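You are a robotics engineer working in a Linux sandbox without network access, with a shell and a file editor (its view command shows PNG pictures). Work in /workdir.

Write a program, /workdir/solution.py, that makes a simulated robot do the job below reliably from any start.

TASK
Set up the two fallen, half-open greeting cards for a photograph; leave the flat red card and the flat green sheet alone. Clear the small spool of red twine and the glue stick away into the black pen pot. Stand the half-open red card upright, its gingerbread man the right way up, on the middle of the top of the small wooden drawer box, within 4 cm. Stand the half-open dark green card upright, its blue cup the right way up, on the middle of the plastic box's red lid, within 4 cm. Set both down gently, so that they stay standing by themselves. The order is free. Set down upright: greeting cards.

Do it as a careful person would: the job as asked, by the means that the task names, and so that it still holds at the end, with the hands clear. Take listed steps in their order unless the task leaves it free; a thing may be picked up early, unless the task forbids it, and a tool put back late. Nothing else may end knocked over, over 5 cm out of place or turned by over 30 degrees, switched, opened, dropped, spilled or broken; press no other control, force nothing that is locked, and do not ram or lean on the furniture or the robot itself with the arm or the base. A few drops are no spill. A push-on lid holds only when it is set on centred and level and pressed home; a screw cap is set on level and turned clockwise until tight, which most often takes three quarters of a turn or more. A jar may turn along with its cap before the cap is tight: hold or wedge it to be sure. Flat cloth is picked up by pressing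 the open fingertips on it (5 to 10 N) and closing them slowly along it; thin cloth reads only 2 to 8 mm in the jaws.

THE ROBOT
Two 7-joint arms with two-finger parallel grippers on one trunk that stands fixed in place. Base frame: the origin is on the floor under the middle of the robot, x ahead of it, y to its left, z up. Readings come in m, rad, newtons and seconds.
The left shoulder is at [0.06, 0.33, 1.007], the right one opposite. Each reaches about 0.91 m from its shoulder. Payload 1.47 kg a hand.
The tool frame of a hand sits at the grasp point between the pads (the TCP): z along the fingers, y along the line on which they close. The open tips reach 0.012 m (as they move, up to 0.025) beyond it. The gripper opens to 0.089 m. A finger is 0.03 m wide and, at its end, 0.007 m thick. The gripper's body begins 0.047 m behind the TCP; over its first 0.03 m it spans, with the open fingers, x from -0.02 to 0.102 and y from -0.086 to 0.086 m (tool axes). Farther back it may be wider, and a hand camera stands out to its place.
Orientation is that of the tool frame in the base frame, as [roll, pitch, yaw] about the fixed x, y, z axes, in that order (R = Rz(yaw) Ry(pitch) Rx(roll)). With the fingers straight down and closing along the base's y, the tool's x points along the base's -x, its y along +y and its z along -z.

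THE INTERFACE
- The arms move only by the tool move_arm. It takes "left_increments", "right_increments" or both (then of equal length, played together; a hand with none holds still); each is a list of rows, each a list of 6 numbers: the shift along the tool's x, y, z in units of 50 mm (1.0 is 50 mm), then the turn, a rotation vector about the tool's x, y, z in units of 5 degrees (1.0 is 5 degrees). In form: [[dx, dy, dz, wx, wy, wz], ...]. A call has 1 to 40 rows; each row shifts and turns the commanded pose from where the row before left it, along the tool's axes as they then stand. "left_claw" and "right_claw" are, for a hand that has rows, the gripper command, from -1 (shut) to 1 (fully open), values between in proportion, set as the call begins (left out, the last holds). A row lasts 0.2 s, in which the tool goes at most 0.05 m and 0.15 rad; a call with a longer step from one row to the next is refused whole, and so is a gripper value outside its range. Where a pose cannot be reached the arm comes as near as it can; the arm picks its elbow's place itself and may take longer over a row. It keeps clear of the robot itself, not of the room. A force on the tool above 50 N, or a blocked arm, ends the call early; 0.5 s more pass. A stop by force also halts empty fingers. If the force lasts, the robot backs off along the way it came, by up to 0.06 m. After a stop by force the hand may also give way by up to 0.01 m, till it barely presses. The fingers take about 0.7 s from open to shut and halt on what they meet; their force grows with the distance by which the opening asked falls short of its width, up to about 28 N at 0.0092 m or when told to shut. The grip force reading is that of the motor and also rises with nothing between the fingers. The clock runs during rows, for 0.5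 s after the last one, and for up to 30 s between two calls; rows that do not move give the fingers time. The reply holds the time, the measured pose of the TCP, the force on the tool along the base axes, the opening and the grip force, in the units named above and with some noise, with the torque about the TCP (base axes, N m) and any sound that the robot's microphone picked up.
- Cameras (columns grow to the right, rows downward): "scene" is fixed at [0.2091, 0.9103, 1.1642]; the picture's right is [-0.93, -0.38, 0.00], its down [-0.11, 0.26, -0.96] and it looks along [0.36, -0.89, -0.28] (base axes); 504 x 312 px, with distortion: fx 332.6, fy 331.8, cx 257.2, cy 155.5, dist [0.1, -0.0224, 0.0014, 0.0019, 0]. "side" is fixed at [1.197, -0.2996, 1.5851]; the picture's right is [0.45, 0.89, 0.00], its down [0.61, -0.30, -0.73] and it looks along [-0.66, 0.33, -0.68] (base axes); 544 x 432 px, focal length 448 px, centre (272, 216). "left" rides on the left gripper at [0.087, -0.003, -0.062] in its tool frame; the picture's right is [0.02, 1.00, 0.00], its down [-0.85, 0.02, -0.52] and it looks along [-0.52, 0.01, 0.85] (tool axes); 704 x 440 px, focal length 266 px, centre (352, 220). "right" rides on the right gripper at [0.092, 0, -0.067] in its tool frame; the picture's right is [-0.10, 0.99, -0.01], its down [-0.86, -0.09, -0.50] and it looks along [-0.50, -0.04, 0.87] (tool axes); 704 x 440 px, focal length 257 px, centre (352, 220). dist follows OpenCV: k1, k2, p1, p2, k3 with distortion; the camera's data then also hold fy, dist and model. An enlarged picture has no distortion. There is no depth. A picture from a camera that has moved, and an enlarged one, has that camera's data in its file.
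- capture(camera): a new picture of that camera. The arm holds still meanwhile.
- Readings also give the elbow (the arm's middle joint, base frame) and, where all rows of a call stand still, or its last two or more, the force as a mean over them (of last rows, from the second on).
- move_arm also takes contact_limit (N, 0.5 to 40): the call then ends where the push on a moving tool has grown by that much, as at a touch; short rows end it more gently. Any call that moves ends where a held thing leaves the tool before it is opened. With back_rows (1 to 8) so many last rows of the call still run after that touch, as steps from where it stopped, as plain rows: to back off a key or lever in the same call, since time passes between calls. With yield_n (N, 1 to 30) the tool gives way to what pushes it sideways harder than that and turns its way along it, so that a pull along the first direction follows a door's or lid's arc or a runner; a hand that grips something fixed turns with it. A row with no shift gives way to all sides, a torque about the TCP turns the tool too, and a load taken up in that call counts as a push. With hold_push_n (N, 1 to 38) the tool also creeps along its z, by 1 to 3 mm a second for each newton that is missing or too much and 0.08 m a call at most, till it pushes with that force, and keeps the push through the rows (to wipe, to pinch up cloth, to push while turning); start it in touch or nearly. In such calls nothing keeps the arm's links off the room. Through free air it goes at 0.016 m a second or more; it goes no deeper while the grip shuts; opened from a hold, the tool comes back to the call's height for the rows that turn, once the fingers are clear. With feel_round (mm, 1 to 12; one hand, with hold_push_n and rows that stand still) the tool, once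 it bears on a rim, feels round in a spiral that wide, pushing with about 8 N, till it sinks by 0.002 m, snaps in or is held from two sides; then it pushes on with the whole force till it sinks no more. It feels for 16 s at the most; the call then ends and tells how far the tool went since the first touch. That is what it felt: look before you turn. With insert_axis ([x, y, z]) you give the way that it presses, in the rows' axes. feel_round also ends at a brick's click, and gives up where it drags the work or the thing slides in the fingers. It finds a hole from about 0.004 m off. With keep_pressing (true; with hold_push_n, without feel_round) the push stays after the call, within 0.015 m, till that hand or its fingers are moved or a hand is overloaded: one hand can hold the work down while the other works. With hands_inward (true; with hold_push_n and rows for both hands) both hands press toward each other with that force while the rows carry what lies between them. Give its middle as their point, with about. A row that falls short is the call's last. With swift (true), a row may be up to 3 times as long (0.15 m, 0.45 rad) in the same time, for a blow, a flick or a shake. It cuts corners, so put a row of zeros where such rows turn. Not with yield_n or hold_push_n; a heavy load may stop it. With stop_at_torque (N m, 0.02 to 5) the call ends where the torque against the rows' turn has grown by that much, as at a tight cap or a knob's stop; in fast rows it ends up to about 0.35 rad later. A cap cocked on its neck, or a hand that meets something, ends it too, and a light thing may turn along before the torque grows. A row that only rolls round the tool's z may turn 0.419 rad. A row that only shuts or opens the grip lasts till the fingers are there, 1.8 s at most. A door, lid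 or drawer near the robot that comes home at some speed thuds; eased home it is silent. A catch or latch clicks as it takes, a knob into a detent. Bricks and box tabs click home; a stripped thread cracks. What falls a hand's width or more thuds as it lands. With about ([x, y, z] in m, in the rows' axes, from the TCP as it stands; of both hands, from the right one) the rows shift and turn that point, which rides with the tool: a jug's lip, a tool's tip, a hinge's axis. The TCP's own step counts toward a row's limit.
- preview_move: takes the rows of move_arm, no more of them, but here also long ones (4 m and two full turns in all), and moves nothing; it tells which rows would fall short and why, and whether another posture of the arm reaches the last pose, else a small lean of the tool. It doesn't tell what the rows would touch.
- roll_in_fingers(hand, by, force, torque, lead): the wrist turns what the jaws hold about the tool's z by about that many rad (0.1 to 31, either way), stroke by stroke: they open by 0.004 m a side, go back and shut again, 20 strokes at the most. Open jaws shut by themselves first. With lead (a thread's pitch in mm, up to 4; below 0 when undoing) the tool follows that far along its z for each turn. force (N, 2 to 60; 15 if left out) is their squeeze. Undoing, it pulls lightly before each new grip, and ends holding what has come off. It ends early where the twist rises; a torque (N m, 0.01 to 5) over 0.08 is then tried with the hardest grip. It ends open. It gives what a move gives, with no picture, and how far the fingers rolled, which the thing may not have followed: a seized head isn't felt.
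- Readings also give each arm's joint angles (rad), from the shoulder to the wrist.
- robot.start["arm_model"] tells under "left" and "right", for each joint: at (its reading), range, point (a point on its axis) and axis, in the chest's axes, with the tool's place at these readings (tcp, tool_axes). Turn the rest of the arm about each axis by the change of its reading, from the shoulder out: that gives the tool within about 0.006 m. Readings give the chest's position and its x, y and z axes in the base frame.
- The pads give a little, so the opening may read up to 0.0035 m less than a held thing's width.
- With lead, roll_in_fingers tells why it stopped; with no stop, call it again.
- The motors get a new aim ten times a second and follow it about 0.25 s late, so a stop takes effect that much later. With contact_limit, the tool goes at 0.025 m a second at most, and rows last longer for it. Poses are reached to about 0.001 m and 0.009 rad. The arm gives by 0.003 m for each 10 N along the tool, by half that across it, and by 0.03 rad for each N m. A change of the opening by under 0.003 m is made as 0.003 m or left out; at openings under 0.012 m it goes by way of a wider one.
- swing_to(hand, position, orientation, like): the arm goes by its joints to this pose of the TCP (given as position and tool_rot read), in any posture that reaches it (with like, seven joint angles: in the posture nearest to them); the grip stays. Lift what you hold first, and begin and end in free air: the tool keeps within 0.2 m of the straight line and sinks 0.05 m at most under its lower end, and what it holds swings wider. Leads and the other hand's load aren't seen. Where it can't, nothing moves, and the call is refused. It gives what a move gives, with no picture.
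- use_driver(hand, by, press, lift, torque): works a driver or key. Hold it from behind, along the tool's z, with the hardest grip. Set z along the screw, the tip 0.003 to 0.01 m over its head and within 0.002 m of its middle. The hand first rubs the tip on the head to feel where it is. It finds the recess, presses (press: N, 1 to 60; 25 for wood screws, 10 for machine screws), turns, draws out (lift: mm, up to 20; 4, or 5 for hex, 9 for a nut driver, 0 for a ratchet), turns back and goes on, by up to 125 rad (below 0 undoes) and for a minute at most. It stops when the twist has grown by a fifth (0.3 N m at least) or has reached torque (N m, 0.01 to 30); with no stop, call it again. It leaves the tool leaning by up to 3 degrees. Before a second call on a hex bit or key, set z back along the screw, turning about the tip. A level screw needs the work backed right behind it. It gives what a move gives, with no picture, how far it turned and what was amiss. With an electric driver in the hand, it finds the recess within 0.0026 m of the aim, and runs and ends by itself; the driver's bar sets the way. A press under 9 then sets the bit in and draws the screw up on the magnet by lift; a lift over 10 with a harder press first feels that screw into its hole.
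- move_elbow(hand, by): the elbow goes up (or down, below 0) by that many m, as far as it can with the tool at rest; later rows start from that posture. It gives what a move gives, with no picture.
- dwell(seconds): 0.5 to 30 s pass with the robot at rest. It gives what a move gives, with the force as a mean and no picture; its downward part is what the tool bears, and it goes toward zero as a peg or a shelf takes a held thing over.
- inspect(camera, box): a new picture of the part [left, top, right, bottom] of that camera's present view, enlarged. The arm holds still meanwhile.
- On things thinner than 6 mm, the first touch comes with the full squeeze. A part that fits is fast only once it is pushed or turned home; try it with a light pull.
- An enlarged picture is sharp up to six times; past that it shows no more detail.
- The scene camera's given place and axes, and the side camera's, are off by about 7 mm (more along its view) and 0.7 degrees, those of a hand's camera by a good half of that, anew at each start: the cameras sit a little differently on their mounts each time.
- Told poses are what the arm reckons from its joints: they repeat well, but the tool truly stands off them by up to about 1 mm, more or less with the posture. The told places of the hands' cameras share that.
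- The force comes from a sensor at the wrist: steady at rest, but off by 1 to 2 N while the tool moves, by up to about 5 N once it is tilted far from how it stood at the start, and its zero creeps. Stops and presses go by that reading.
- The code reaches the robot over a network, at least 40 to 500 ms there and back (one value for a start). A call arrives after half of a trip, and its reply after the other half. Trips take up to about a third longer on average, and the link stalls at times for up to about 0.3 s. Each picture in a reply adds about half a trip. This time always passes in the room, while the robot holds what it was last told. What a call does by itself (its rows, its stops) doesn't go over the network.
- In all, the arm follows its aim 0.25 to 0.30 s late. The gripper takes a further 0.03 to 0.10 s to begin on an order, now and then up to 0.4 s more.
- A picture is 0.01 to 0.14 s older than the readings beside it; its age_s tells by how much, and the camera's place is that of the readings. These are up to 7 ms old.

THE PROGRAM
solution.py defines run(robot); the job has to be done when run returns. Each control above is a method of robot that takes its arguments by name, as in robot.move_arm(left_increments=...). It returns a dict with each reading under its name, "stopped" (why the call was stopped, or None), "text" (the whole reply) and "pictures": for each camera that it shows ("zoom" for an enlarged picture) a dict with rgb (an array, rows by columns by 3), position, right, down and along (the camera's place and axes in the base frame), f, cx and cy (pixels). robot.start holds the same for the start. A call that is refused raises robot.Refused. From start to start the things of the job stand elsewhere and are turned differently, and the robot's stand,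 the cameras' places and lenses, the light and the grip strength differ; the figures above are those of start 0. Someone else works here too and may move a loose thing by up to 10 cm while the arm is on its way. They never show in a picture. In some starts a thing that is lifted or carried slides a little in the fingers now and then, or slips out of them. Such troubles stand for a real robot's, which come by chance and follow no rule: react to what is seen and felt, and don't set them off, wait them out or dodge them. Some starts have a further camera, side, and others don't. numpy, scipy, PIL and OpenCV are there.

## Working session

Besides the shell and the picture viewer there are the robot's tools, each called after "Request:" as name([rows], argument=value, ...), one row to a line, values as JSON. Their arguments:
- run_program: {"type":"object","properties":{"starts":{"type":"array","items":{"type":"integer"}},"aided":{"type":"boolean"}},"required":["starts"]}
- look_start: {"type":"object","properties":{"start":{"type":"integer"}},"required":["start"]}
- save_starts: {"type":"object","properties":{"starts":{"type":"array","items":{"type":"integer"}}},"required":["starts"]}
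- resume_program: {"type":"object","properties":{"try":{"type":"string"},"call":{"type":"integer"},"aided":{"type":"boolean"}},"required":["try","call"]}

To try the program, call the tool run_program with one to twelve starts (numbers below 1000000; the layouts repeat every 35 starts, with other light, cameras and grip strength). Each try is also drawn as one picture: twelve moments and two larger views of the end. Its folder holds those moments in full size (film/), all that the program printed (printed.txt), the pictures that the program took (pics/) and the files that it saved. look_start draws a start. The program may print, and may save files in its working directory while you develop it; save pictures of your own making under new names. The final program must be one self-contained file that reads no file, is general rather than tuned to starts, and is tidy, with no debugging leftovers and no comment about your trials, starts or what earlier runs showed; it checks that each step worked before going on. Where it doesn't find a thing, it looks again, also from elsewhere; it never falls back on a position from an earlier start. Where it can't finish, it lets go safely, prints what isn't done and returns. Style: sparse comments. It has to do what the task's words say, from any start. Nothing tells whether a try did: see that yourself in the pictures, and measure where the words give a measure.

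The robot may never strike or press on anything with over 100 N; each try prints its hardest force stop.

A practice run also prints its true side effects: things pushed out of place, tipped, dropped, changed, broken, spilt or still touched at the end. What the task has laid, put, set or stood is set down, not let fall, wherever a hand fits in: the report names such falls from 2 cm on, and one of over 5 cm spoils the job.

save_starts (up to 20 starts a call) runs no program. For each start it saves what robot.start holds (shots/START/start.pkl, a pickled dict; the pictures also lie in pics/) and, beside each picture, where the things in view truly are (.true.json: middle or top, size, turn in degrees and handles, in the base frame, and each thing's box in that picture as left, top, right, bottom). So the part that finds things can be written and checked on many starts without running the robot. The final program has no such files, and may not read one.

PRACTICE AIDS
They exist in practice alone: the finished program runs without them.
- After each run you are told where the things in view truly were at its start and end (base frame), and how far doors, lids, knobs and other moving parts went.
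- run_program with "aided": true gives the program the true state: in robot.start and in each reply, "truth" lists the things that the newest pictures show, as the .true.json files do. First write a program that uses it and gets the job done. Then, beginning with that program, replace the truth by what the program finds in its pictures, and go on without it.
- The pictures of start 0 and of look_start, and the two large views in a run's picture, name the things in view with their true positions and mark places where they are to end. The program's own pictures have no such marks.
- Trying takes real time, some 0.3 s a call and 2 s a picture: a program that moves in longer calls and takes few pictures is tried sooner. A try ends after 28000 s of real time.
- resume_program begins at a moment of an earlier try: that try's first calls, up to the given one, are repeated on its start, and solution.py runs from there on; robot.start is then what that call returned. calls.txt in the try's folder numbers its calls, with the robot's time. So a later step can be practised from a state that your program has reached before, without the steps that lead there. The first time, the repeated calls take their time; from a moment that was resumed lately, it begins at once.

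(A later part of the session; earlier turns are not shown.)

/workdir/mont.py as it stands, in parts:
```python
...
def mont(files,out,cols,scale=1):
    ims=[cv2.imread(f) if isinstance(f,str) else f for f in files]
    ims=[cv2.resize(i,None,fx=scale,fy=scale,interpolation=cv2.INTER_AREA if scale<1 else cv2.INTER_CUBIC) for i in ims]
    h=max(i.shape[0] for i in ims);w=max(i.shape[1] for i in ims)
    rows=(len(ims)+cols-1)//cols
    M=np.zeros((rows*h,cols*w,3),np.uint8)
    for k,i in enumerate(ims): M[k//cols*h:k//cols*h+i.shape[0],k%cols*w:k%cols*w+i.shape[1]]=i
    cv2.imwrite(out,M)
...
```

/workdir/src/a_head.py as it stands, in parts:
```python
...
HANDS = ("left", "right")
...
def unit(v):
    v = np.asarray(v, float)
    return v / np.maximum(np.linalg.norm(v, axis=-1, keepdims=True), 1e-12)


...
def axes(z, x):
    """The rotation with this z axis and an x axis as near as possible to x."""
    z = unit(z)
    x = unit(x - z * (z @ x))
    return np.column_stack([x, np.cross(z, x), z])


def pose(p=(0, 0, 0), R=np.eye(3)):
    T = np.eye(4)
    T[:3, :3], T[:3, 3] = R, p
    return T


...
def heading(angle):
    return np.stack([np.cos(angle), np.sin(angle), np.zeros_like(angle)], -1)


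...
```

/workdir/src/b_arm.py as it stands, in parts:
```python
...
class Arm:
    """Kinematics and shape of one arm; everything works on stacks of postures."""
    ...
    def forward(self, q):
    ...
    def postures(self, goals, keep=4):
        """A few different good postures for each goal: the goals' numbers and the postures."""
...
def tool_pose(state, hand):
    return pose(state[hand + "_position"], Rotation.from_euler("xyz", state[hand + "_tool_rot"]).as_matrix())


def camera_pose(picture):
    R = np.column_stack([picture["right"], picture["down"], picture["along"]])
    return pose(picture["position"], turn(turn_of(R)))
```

```bash
cd /workdir; ls; ls runs | tail -20; cat src/a_head.py; cat src/b_arm.py; cat exp/e6.py; cat tab.py; cat mont.py
```

```text
exp
mont.py
pics
runs
shots
solution.py
src
start0
t1.py
t2.py
t3.py
t4.py
t5.py
tab.py
v
003_start0
004_start0
005_start0
006_start0
007_start0
008_start0
009_start0
"""Clear the glue stick and the spool into the pen pot, then stand both greeting cards up."""
import cv2
import numpy as np
from scipy.optimize import least_squares
from scipy.spatial.transform import Rotation

X, Y, Z = np.eye(3)
HANDS = ("left", "right")


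class Trouble(Exception):
    """A step that did not work and may be tried again."""


# ---------------------------------------------------------------- geometry

def unit(v):
    v = np.asarray(v, float)
    return v / np.maximum(np.linalg.norm(v, axis=-1, keepdims=True), 1e-12)


def turn(vector):
    return Rotation.from_rotvec(vector).as_matrix()


def turn_of(R):
    return Rotation.from_matrix(R).as_rotvec()


def axes(z, x):
    """The rotation with this z axis and an x axis as near as possible to x."""
    z = unit(z)
    x = unit(x - z * (z @ x))
    return np.column_stack([x, np.cross(z, x), z])


def pose(p=(0, 0, 0), R=np.eye(3)):
    T = np.eye(4)
    T[:3, :3], T[:3, 3] = R, p
    return T


def shifted(T, d):
    T = np.array(T)
    T[..., :3, 3] += d
    return T


def place(T, points):
    return points @ np.swapaxes(T[..., :3, :3], -1, -2) + T[..., None, :3, 3]


def heading(angle):
    return np.stack([np.cos(angle), np.sin(angle), np.zeros_like(angle)], -1)


def gap(A, B):
    return np.linalg.norm(A[:3, 3] - B[:3, 3]), np.linalg.norm(turn_of(A[:3, :3].T @ B[:3, :3]))


def glide(A, B, count, about=np.zeros(3)):
    """count poses from A (left out) to B, on which the tool point `about` goes straight."""
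    A, B = np.broadcast_arrays(A, B)
    lead = A.shape[:-2]
    A, B = A.reshape(-1, 4, 4), B.reshape(-1, 4, 4)
    t = (np.arange(count) + 1.0)[:, None] / count
    w = turn_of(np.swapaxes(A[:, :3, :3], 1, 2) @ B[:, :3, :3])
    R = A[:, None, :3, :3] @ turn((w[:, None] * t).reshape(-1, 3)).reshape(len(A), count, 3, 3)
    a, b = place(A, about[None]), place(B, about[None])
    out = np.tile(np.eye(4), (len(A), count, 1, 1))
    out[..., :3, :3], out[..., :3, 3] = R, a + (b - a) * t - R @ about
    return out.reshape(*lead, count, 4, 4)


def box_distance(points, box):
    T, half = box
    d = np.abs((points - T[:3, 3]) @ T[:3, :3]) - half
    return np.linalg.norm(np.maximum(d, 0), axis=-1) + np.minimum(d.max(-1), 0)


# ---------------------------------------------------------------- the arms

FULL_OPEN = 0.0888
STRAIGHT_ELBOW = 0.55
FINGERS = 32  # the first balls of the hand's shape


def linkage(width):
    return np.arcsin((width / 2 - 0.009) / 0.055)


def tip_reach(width):
    return 0.055 * np.cos(linkage(width)) - 0.0297


def hand_balls(width, camera):
    """The hand's shape in the tool frame, as rows of x, y, z, radius."""
    h, tip, knuckle = width / 2, tip_reach(width), linkage(width) + 0.46
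    side = [(x, h + 0.0035, tip - z, 0.0035) for x in (-0.0115, 0, 0.0115) for z in (0.0035, 0.018, 0.034)]
    side += [(x, h + 0.008, tip - z, 0.004) for x in (-0.004, 0.004) for z in (0.009, 0.03)]
    side += [(x, h + 0.011, tip - 0.046, 0.008) for x in (-0.007, 0.007)] + [(0, h + 0.026, tip - 0.061, 0.008)]
    back = [(0, 0.035 + 0.05 * np.sin(knuckle), 0.05 * np.cos(knuckle) - 0.091, 0.008),
            (0.014, 0.042, -0.058, 0.011), (-0.014, 0.042, -0.058, 0.011), (0, 0.026, -0.074, 0.027),
            (0, 0.018, -0.1, 0.034), (0, 0.008, -0.135, 0.04)]
    mirror = np.array([1, -1, 1, 1])
    body = [(0, 0, -0.175, 0.041), (0, 0, -0.22, 0.045), (0, 0, -0.25, 0.045), (-0.04, 0, -0.104, 0.03),
            (*(camera + (0.011, 0, -0.017)), 0.025), (0.068, 0, -0.112, 0.012)]
    return np.vstack([side, side * mirror, back, back * mirror, body])


class Arm:
    """Kinematics and shape of one arm; everything works on stacks of postures."""

    def __init__(self, hand, start):
        model, A = start["arm_model"][hand], np.array(start["chest axes"], float)
        chest = np.array(start["chest position"], float)
        self.at = np.array(model["at"], float)
        self.low, self.high = np.array(model["range"], float).T
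        self.low[3] = STRAIGHT_ELBOW
        self.point, self.axis = np.array(model["point"]) @ A + chest, unit(np.array(model["axis"]) @ A)
        self.tool = pose(np.array(model["tcp"]) @ A + chest, turn(turn_of((np.array(model["tool_axes"]) @ A).T)))
        self.cross = np.array([np.cross(np.eye(3), a) for a in self.axis])
        self.shoulder = self.point[0]
        self.mount = np.linalg.inv(tool_pose(start, hand)) @ camera_pose(start["pictures"][hand])

    def forward(self, q):
        d = q - self.at
        sin, cos = np.sin(d)[..., None, None], 1 - np.cos(d)[..., None, None]
        R, t = np.broadcast_to(np.eye(3), (*d.shape[:-1], 3, 3)), 0
        points, spins = np.empty((2, *d.shape, 3))
        for j, K in enumerate(self.cross):
            points[..., j, :], spins[..., j, :] = R @ self.point[j] + t, R @ self.axis[j]
            R = R @ (np.eye(3) + sin[..., j, :, :] * K + cos[..., j, :, :] * (K @ K))
            t = points[..., j, :] - R @ self.point[j]
        T = np.zeros((*d.shape[:-1], 4, 4))
        T[..., :3, :3], T[..., :3, 3], T[..., 3, 3] = R, t, 1
        return T @ self.tool, points, spins

    def solve(self, goal, q, rounds):
        """Least joint motion toward the goal, as the robot's own control does it."""
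        for k in range(rounds + 1):
            T, points, spins = self.forward(q)
            error = np.hstack([goal[..., :3, 3] - T[:, :3, 3],
                               0.3 * turn_of(goal[..., :3, :3] @ T[:, :3, :3].transpose(0, 2, 1))])
            if k < rounds:
                J = np.concatenate([np.cross(spins, T[:, None, :3, 3] - points), 0.3 * spins], 2)
                dq = (J @ np.linalg.solve(J.transpose(0, 2, 1) @ J + 1e-4 * np.eye(6), error[..., None]))[..., 0]
                q = np.clip(q + dq / np.maximum(1, np.abs(dq).max(1) / 0.4)[:, None], self.low, self.high)
        return q, np.linalg.norm(error, axis=1)

    def strain(self, q):
        room = np.minimum(q - self.low, self.high - q)
        room[..., 3] *= 2
        return (np.maximum(0, 0.6 - room) ** 2).sum(-1) * 6 + 0.3 * q[..., 2] ** 2 + np.minimum(q[..., 1] + 0.5, 0) ** 2

    def postures(self, goals, keep=4):
        """A few different good postures for each goal: the goals' numbers and the postures."""
        seeds = np.array([(-a, 0.2, a, 1.6, b, 1.3, c) for a in (-0.7, 0, 0.7) for b in (-1.3, 0, 1.3)
                          for c in (-2, 0, 2)])
        out = goals[:, :3, 3] - 0.2 * goals[:, :3, 2] - self.shoulder
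        q = np.tile(seeds, (len(goals), 1, 1))
        q[..., 0] += (self.axis[0, 2] * np.arctan2(out[:, 1], out[:, 0]))[:, None]
        q, error = self.solve(np.repeat(goals, len(seeds), 0), q.reshape(-1, 7), 22)
        inside = np.minimum(q - self.low, self.high - q).min(1) > 0.03
        cost = np.where((error < 1e-3) & inside, self.strain(q), np.inf).reshape(len(goals), -1)
        index, found = [], []
        for i, (qs, costs) in enumerate(zip(q.reshape(len(goals), -1, 7), cost)):
            taken = []
            for k in np.argsort(costs):
                if costs[k] < 4 and len(taken) < keep and all(np.abs(qs[k] - t).max() > 0.45 for t in taken):
                    taken.append(qs[k])
            index += [i] * len(taken)
            found += taken
        return np.array(index, int), np.array(found).reshape(-1, 7)

    def follow(self, q, paths):
        """The postures along each tool path, and the worst strain (infinite where it can't be followed)."""
        track, cost = np.zeros((*paths.shape[:2], 7)), np.zeros(len(q))
        q = np.array(q, float)
        for k in range(paths.shape[1]):
            live = np.isfinite(cost)
            if not live.any():
                break
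            new, error = self.solve(paths[live, k], q[live], 3)
            bad = (error > 0.002) | (np.minimum(new - self.low, self.high - new).min(1) < 0.02)
            cost[live] = np.where(bad, np.inf, np.maximum(cost[live], self.strain(new)))
            q[live] = new
            track[:, k] = q
        return track, cost

    def balls(self, q, width):
        """Centres and radii: the hand first, then the forearm, then the upper arm."""
        T, points, _ = self.forward(q)
        hand = hand_balls(width, self.mount[:3, 3])
        shoulder, elbow, wrist = (points[..., j, None, :] for j in (0, 3, 4))
        t = np.linspace(0, 1, 5)[:, None]
        centres = np.concatenate([place(T, hand[:, :3]), wrist + (elbow - wrist) * t,
                                  elbow + (shoulder - elbow) * t[1:]], -2)
        return centres, np.r_[hand[:, 3], 0.055, 0.06, 0.065, 0.07, 0.075, [0.07] * 4]


def tool_pose(state, hand):
    return pose(state[hand + "_position"], Rotation.from_euler("xyz", state[hand + "_tool_rot"]).as_matrix())


def camera_pose(picture):
    R = np.column_stack([picture["right"], picture["down"], picture["along"]])
    return pose(picture["position"], turn(turn_of(R)))


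import pickle,time
SURVEY=(((0.34,0.52,1.30),(0.38,0.52),180),((0.66,0.34,1.26),(0.64,0.30),100),((0.70,0.02,1.24),(0.68,0.02),150),
        ((0.36,0.04,1.22),(0.60,0.04),160),((0.44,0.46,1.20),(0.58,0.16),-150),((0.42,0.18,1.26),(0.46,0.20),50))
def survey_goals(arm):
    s=np.sign(arm.shoulder[1]); m=np.array([1,s,1])
    out=[]
    for at,aim,down in SURVEY:
        at=np.array(at)*m; aim=np.array([*aim,0.76])*m; d=heading(np.radians(down))*m
        z=unit(aim-at); out.append(pose(at,axes(z,np.cross(d,z)))@np.linalg.inv(arm.mount))
    return np.array(out)
def run(robot):
    st=robot.start; A={h:Arm(h,st) for h in HANDS}; views=[]
    def swing(h,q):
        nonlocal st
        T=A[h].forward(q)[0]; t0=time.time()
        try:
            st=robot.swing_to(hand=h,position=T[:3,3].tolist(),orientation=Rotation.from_matrix(T[:3,:3]).as_euler('xyz').tolist(),like=q.tolist())
        except robot.Refused as e:
            print('REFUSED',e,np.round(q,2)); return False
        print(h,st['stopped'],np.round(q,2),np.round(np.array(st[h+'_joint angles'])-q,2),np.round(gap(T,tool_pose(st,h)),4),st['time_s'],round(time.time()-t0,1)); return True
    park=np.array([-0.9,-0.5,0,2.0,0,1.6,0.])
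    swing('right',park); swing('left',park)
    for h in HANDS:
        G=survey_goals(A[h]); i,q=A[h].postures(G,1)
        for k,qq in zip(i,q):
            if not swing(h,qq): continue
            for box in([0,0,704,440],[176,60,528,280]):
                p=robot.inspect(camera=h,box=box)['pictures']['zoom']
                views.append(dict(p,hand=h,tool=tool_pose(st,h),width=st[h+'_width'],q={g:st[g+'_joint angles'] for g in HANDS}))
        swing(h,park)
    for v in views: v['rgb']=cv2.imencode('.png',v['rgb'])[1]
    pickle.dump(dict(views=views,start={k:(v if k!='pictures' else {c:{a:b for a,b in p.items() if a!='rgb'} for c,p in v.items()}) for k,v in robot.start.items()}),open('survey.pkl','wb'))
import json,glob,pickle,sys
import numpy as np
def truth(s):
    T={}
    for f in glob.glob(f'shots/{s}/pics/*.true.json'):
        for t in json.load(open(f))['things']:
            if 'size' in t or t['name'] not in T: T[t['name']]=t
    return T
if __name__=='__main__':
  S=sorted(int(x.split('/')[1]) for x in glob.glob('shots/*'))
  for s in S:
    d=pickle.load(open(f'shots/{s}/start.pkl','rb'))
    print(s,'side' in d['pictures'],d['left_position'],np.round(d['left_tool_rot'],1),d['right_position'],np.round(d['right_tool_rot'],1),d['pictures']['scene']['position'],round(d['pictures']['left']['f']),round(d['pictures']['right']['f']),d['pictures']['left']['rgb'].shape,'dist' in d['pictures']['left'],'dist' in d['pictures']['right'])
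  names=sorted({n for s in S for n in truth(s)})
  print(names)
  for s in S:
    T=truth(s)
    print(s,' | '.join((n[:4]+' %.2f %.2f %d %d'%(*T[n]['centre'][:2],T[n].get('yaw',0),T[n].get('tilt',0)) if n in T and 'centre' in T[n] else n[:4]+str(T.get(n))) for n in names if n!='scrap box'))
import cv2,sys,numpy as np
def mont(files,out,cols,scale=1):
    ims=[cv2.imread(f) if isinstance(f,str) else f for f in files]
    ims=[cv2.resize(i,None,fx=scale,fy=scale,interpolation=cv2.INTER_AREA if scale<1 else cv2.INTER_CUBIC) for i in ims]
    h=max(i.shape[0] for i in ims);w=max(i.shape[1] for i in ims)
    rows=(len(ims)+cols-1)//cols
    M=np.zeros((rows*h,cols*w,3),np.uint8)
    for k,i in enumerate(ims): M[k//cols*h:k//cols*h+i.shape[0],k%cols*w:k%cols*w+i.shape[1]]=i
    cv2.imwrite(out,M)
if __name__=='__main__':
    mont(sys.argv[4:],sys.argv[1],int(sys.argv[2]),float(sys.argv[3]))
```

Request:
run_program(starts=[1], aided=true)

```text
start 1: the program ran to its end; ended at 45 s after 37 calls; force stops 0; side effects: none; picture: runs/010_start1/film.png
truly, at the start (base frame, m): twine spool middle [0.662, 0.026, 0.774], turned -96.0 degrees; pen pot middle [0.869, 0.045, 0.814], turned 7.0 degrees; glue stick middle [0.529, 0.031, 0.807], turned -6.0 degrees; gingerbread greeting card middle [0.589, -0.027, 0.804], turned -81.0 degrees; small drawer box middle [0.774, -0.228, 0.822], turned -85.0 degrees; cocoa thank-you card middle [0.505, -0.438, 0.787], turned -72.0 degrees; lid middle [0.544, -0.193, 0.818], turned -92.0 degrees
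truly, at the end (base frame, m): twine spool middle [0.662, 0.026, 0.774], turned -96.0 degrees; pen pot middle [0.869, 0.045, 0.814], turned 7.0 degrees; glue stick middle [0.529, 0.031, 0.807], turned -6.0 degrees; gingerbread greeting card middle [0.589, -0.027, 0.804], turned -81.0 degrees; small drawer box middle [0.774, -0.228, 0.822], turned -85.0 degrees; cocoa thank-you card middle [0.505, -0.438, 0.787], turned -72.0 degrees; lid middle [0.544, -0.193, 0.818], turned -92.0 degrees
truly, parts that move: buttons drawer slides from 0 (shut) to 95 (open) mm: 0 at the start, 0 to 0 on the way, 0 at the end; foam drawer slides from 0 (shut) to 95 (open) mm: 0 at the start, 0 to 0 on the way, 0 at the end; bells drawer slides from 0 (shut) to 95 (open) mm: 0 at the start, 0 to 0 on the way, 0 at the end; pull tab slides from 0 (shut) to 12 (open) mm: 0 at the start, 0 to 0 on the way, 0 at the end; gems drawer slides from 0 (shut) to 95 (open) mm: 0 at the start, 0 to 0 on the way, 0 at the end; twine drawer slides from 0 (shut) to 95 (open) mm: 0 at the start, 0 to 0 on the way, 0 at the end
right None [-0.9 -0.5  0.   2.   0.   1.6  0. ] [-0.01  0.    0.   -0.    0.    0.   -0.  ] [0.0004 0.0035] 3.5 2.0
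left None [-0.9 -0.5  0.   2.   0.   1.6  0. ] [-0. -0.  0.  0.  0. -0.  0.] [0.0007 0.0049] 7.0 2.0
left None [-1.05 -0.87  0.01  2.3   0.57  1.33 -1.05] [ 0.01 -0.   -0.    0.   -0.   -0.    0.  ] [0.0006 0.0021] 9.0 1.2
left None [-0.33  0.51 -0.02  0.94  0.69  1.76 -1.59] [-0.02 -0.01  0.04  0.02 -0.02 -0.02  0.  ] [0.0012 0.0029] 11.7 1.5
left None [ 0.43  0.26  0.01  1.45  0.01  0.87 -0.07] [ 0.04  0.   -0.05 -0.    0.01  0.01 -0.01] [0.0007 0.0047] 14.3 1.4
left None [ 0.96 -0.73 -0.02  2.61 -1.19  0.71  1.26] [-0.05 -0.    0.03  0.01  0.02 -0.03 -0.  ] [0.0009 0.0053] 16.7 1.3
left None [-0.35 -0.86  0.01  2.6   0.56  0.78  0.12] [-0. -0. -0.  0.  0.  0. -0.] [0.0005 0.0038] 19.7 1.5
left None [-0.02 -0.02  0.02  1.55  0.47  1.86 -2.17] [ 0.02 -0.   -0.02  0.   -0.    0.    0.  ] [0.0004 0.0028] 23.2 1.8
left None [-0.9 -0.5  0.   2.   0.   1.6  0. ] [ 0.01 -0.01 -0.01  0.   -0.   -0.01  0.01] [0.0002 0.0067] 26.6 1.8
right None [-1.05 -0.78  0.01  2.15  0.46  1.49 -1.1 ] [ 0.05 -0.   -0.03  0.01 -0.02 -0.02  0.02] [0.0004 0.0046] 28.6 1.2
right None [ 0.4   0.34  0.03  1.23  0.05  1.15 -0.19] [-0.02 -0.    0.03  0.   -0.02 -0.    0.01] [0.0007 0.0065] 31.9 1.9
right None [ 0.99 -0.75 -0.04  2.57 -0.92  0.78  0.93] [-0. -0. -0.  0. -0. -0. -0.] [0.0005 0.0029] 35.3 1.9
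right None [-0.52 -0.81  0.04  2.49  0.7   1.06 -0.14] [ 0.03 -0.   -0.02  0.   -0.01 -0.01  0.01] [0.0008 0.0036] 38.0 1.5
right None [ 0.07 -0.01 -0.01  1.48  0.34  1.86 -2.23] [-0.04  0.01  0.04 -0.01  0.    0.01 -0.  ] [0.0005 0.0062] 41.4 1.8
right None [-0.9 -0.5  0.   2.   0.   1.6  0. ] [-0.01  0.    0.    0.    0.    0.   -0.  ] [0.0002 0.0019] 44.9 1.9
```

```bash
cd /workdir; ls runs/010_start1 runs/010_start1/pics | head -60; python3 - <<'E'
import pickle,cv2,numpy as np
from mont import mont
d=pickle.load(open('runs/010_start1/survey.pkl','rb'))
ims=[cv2.imdecode(v['rgb'],1)[...,::-1] for v in d['views']]
print(d['views'][0].keys(), d['start'].keys())
mont(ims[0::2],'v/s1.png',3,0.9)
E
```

```text
runs/010_start1:
calls.txt
film
film.png
pics
printed.txt
solution.py
survey.pkl

runs/010_start1/pics:
000_left.json
000_left.png
000_right.json
000_right.png
000_scene.json
000_scene.png
000_side.json
000_side.png
005_zoom.json
005_zoom.png
006_zoom.json
006_zoom.png
008_zoom.json
008_zoom.png
009_zoom.json
009_zoom.png
012_zoom.json
012_zoom.png
013_zoom.json
013_zoom.png
015_zoom.json
015_zoom.png
016_zoom.json
016_zoom.png
019_zoom.json
019_zoom.png
020_zoom.json
020_zoom.png
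022_zoom.json
022_zoom.png
023_zoom.json
023_zoom.png
027_zoom.json
027_zoom.png
028_zoom.json
028_zoom.png
031_zoom.json
031_zoom.png
032_zoom.json
032_zoom.png
034_zoom.json
034_zoom.png
035_zoom.json
035_zoom.png
038_zoom.json
038_zoom.png
039_zoom.json
039_zoom.png
041_zoom.json
041_zoom.png
dict_keys(['position', 'right', 'down', 'along', 'f', 'cx', 'cy', 'age_s', 'rgb', 'hand', 'tool', 'width', 'q']) dict_keys(['stopped', 'text', 'time_s', 'left_position', 'left_tool_rot', 'left_ft_force', 'left_moment', 'left_width', 'left_grip_force', 'left_joint angles', 'left_elbow', 'right_position', 'right_tool_rot', 'right_ft_force', 'right_moment', 'right_width', 'right_grip_force', 'right_joint angles', 'right_elbow', 'chest position', 'chest axes', 'truth', 'pictures', 'arm_model'])
```

View /workdir/v/s1.png

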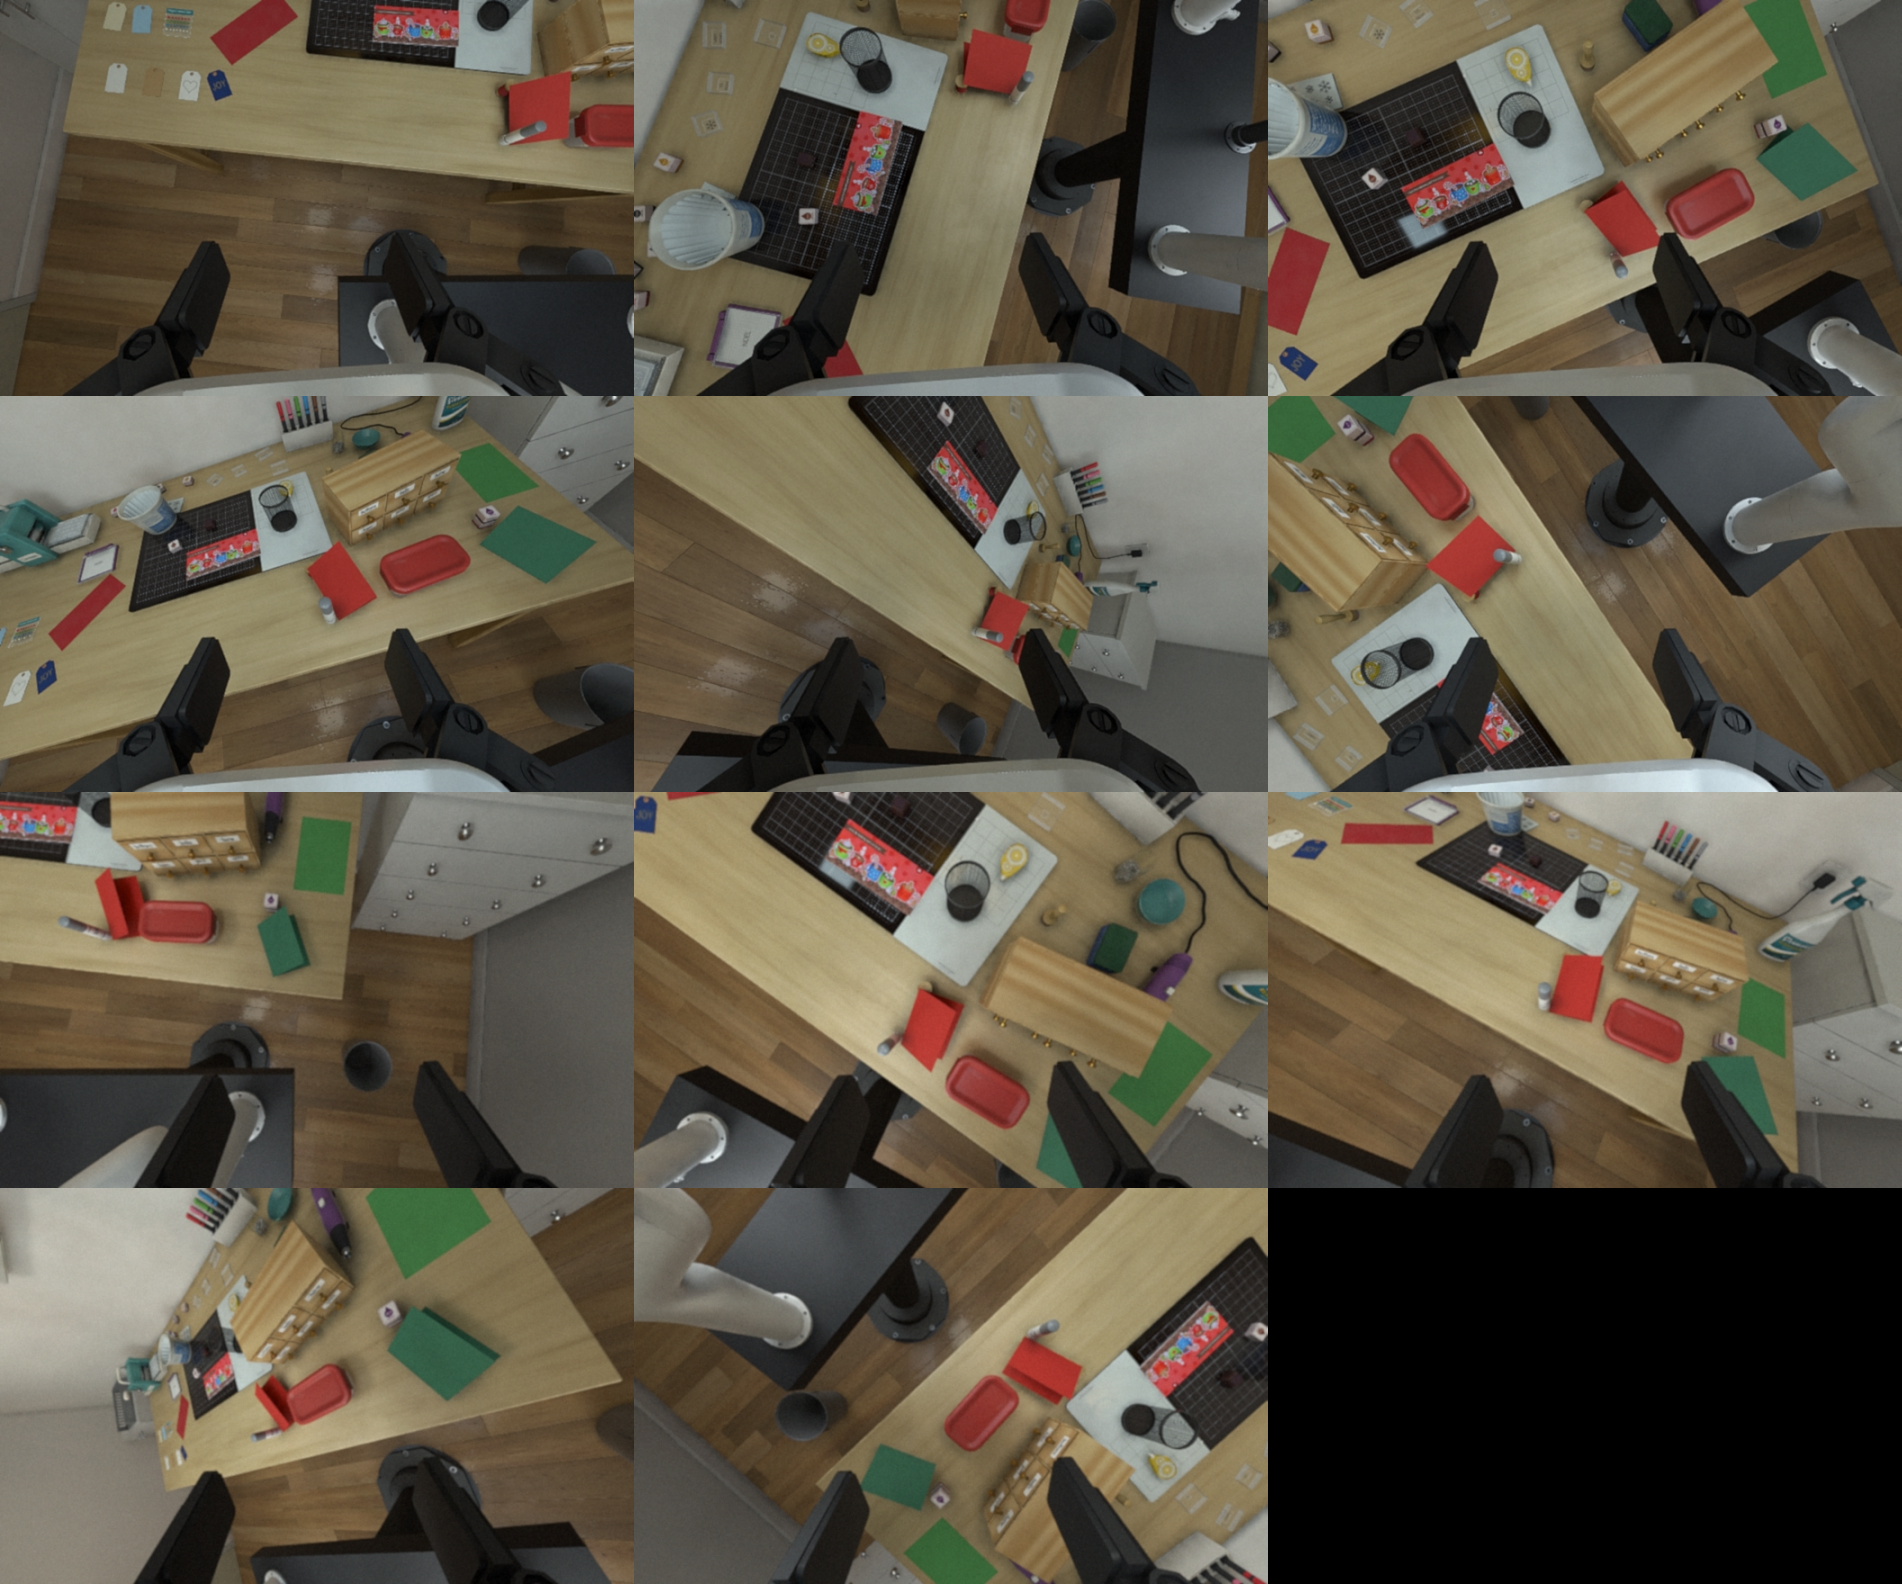

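```bash
cd /workdir; df -h . | tail -1; python3 - <<'E'
import pickle
d=pickle.load(open('runs/010_start1/survey.pkl','rb'))
for t in d['start']['truth']: print(t)
E
cat > exp/e7.py <<'E'


import pickle,time
SURVEY=(((0.32,0.50,1.28),(0.42,0.54),-170),((0.62,0.32,1.25),(0.66,0.28),110),((0.68,0.02,1.24),(0.68,0.02),150),
        ((0.36,0.04,1.22),(0.60,0.04),160),((0.44,0.46,1.20),(0.62,0.22),-150),((0.44,0.18,1.26),(0.52,0.22),60))
def survey_goals(arm):
    s=np.sign(arm.shoulder[1]); m=np.array([1,s,1])
    out=[]
    for at,aim,down in SURVEY:
        at=np.array(at)*m; aim=np.array([*aim,0.76])*m; d=heading(np.radians(down))*m
        z=unit(aim-at); out.append(pose(at,axes(z,np.cross(d,z)))@np.linalg.inv(arm.mount))
    return np.array(out)
def run(robot):
    st=robot.start; A={h:Arm(h,st) for h in HANDS}; views=[]; rng=np.random.default_rng(0)
    TR={t['name']:t for t in st['truth'] if 'centre' in t}
    def swing(h,q):
        nonlocal st
        T=A[h].forward(q)[0]
        try:
            st=robot.swing_to(hand=h,position=T[:3,3].tolist(),orientation=Rotation.from_matrix(T[:3,:3]).as_euler('xyz').tolist(),like=q.tolist())
        except robot.Refused as e:
            print('REFUSED',e,np.round(q,2)); return False
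        if st['stopped'] or np.abs(np.array(st[h+'_joint angles'])-q).max()>0.15: print(h,st['stopped'],np.round(q,2),np.round(np.array(st[h+'_joint angles'])-q,2))
        return True
    def shot(h,box,what):
        r=robot.inspect(camera=h,box=box); p=r['pictures']['zoom']
        for t in r['truth']:
            if 'centre' in t: TR.setdefault(t['name'],t)
        views.append(dict(p,what=what,hand=h,tool=tool_pose(st,h),width=st[h+'_width'],q={g:st[g+'_joint angles'] for g in HANDS}))
        return p
    park=np.array([-0.9,-0.5,0,2.0,0,1.6,0.])
    swing('right',park); swing('left',park)
    for h in HANDS:
        G=survey_goals(A[h]); i,q=A[h].postures(G,1)
        if len(i)<6: print(h,i)
        for k,qq in zip(i,q):
            if not swing(h,qq): continue
            p=shot(h,[0,0,704,440],None); C=camera_pose(p)
            for n,t in list(TR.items()):
                if n=='scrap box': continue
                c=(np.array(t['centre'])-C[:3,3])@C[:3,:3]; u,v=p['cx']+p['f']*c[0]/c[2],p['cy']+p['f']*c[1]/c[2]
                r=max(37,p['f']*(np.linalg.norm(t['size'])/2+0.02)/c[2]*(1 if n!='small drawer box' else 0.8))
                if c[2]>0 and np.linalg.norm(c)<0.6 and 60<u<644 and 35<v<300 and rng.random()<0.5:
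                    r=min(r,200); u=np.clip(u,1.6*r,704-1.6*r); v=np.clip(v,r,440-r)
                    shot(h,[int(u-1.6*r),int(v-r),int(u+1.6*r),int(v+r)],n)
        swing(h,park)
    for v in views: v['rgb']=cv2.imencode('.png',v['rgb'])[1]
    pickle.dump(dict(views=views,truth=TR,start={k:(v if k!='pictures' else {c:{a:b for a,b in p.items() if a!='rgb'} for c,p in v.items()}) for k,v in robot.start.items()}),open('survey.pkl','wb'))
E
cat src/a_head.py src/b_arm.py exp/e7.py > solution.py
```

```text
/dev/vda        252G  1.7G   80G   3% /
{'name': 'twine spool', 'centre': [0.662, 0.026, 0.774], 'size': [0.032, 0.032, 0.032], 'yaw': -96.0, 'tilt': 0, 'foot_top_z': [0.758, 0.79]}
{'name': 'pen pot', 'centre': [0.869, 0.045, 0.814], 'size': [0.08, 0.08, 0.098], 'yaw': 7.0, 'tilt': 0, 'foot_top_z': [0.765, 0.863]}
{'name': 'glue stick', 'centre': [0.529, 0.031, 0.807], 'size': [0.025, 0.024, 0.097], 'yaw': -6.0, 'tilt': 0, 'foot_top_z': [0.758, 0.855]}
{'name': 'gingerbread greeting card', 'centre': [0.589, -0.027, 0.804], 'size': [0.105, 0.056, 0.148], 'yaw': -81.0, 'tilt': 104, 'foot_top_z': [0.758, 0.849]}
{'name': 'small drawer box', 'centre': [0.774, -0.228, 0.822], 'size': [0.284, 0.135, 0.128], 'yaw': -85.0, 'tilt': 0, 'foot_top_z': [0.758, 0.886]}
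{'name': 'cocoa thank-you card', 'centre': [0.505, -0.438, 0.787], 'size': [0.105, 0.056, 0.148], 'yaw': -72.0, 'tilt': 90, 'foot_top_z': [0.758, 0.815]}
{'name': 'lid', 'centre': [0.544, -0.193, 0.818], 'size': [0.17, 0.098, 0.017], 'yaw': -92.0, 'tilt': 0, 'foot_top_z': [0.809, 0.826]}
```

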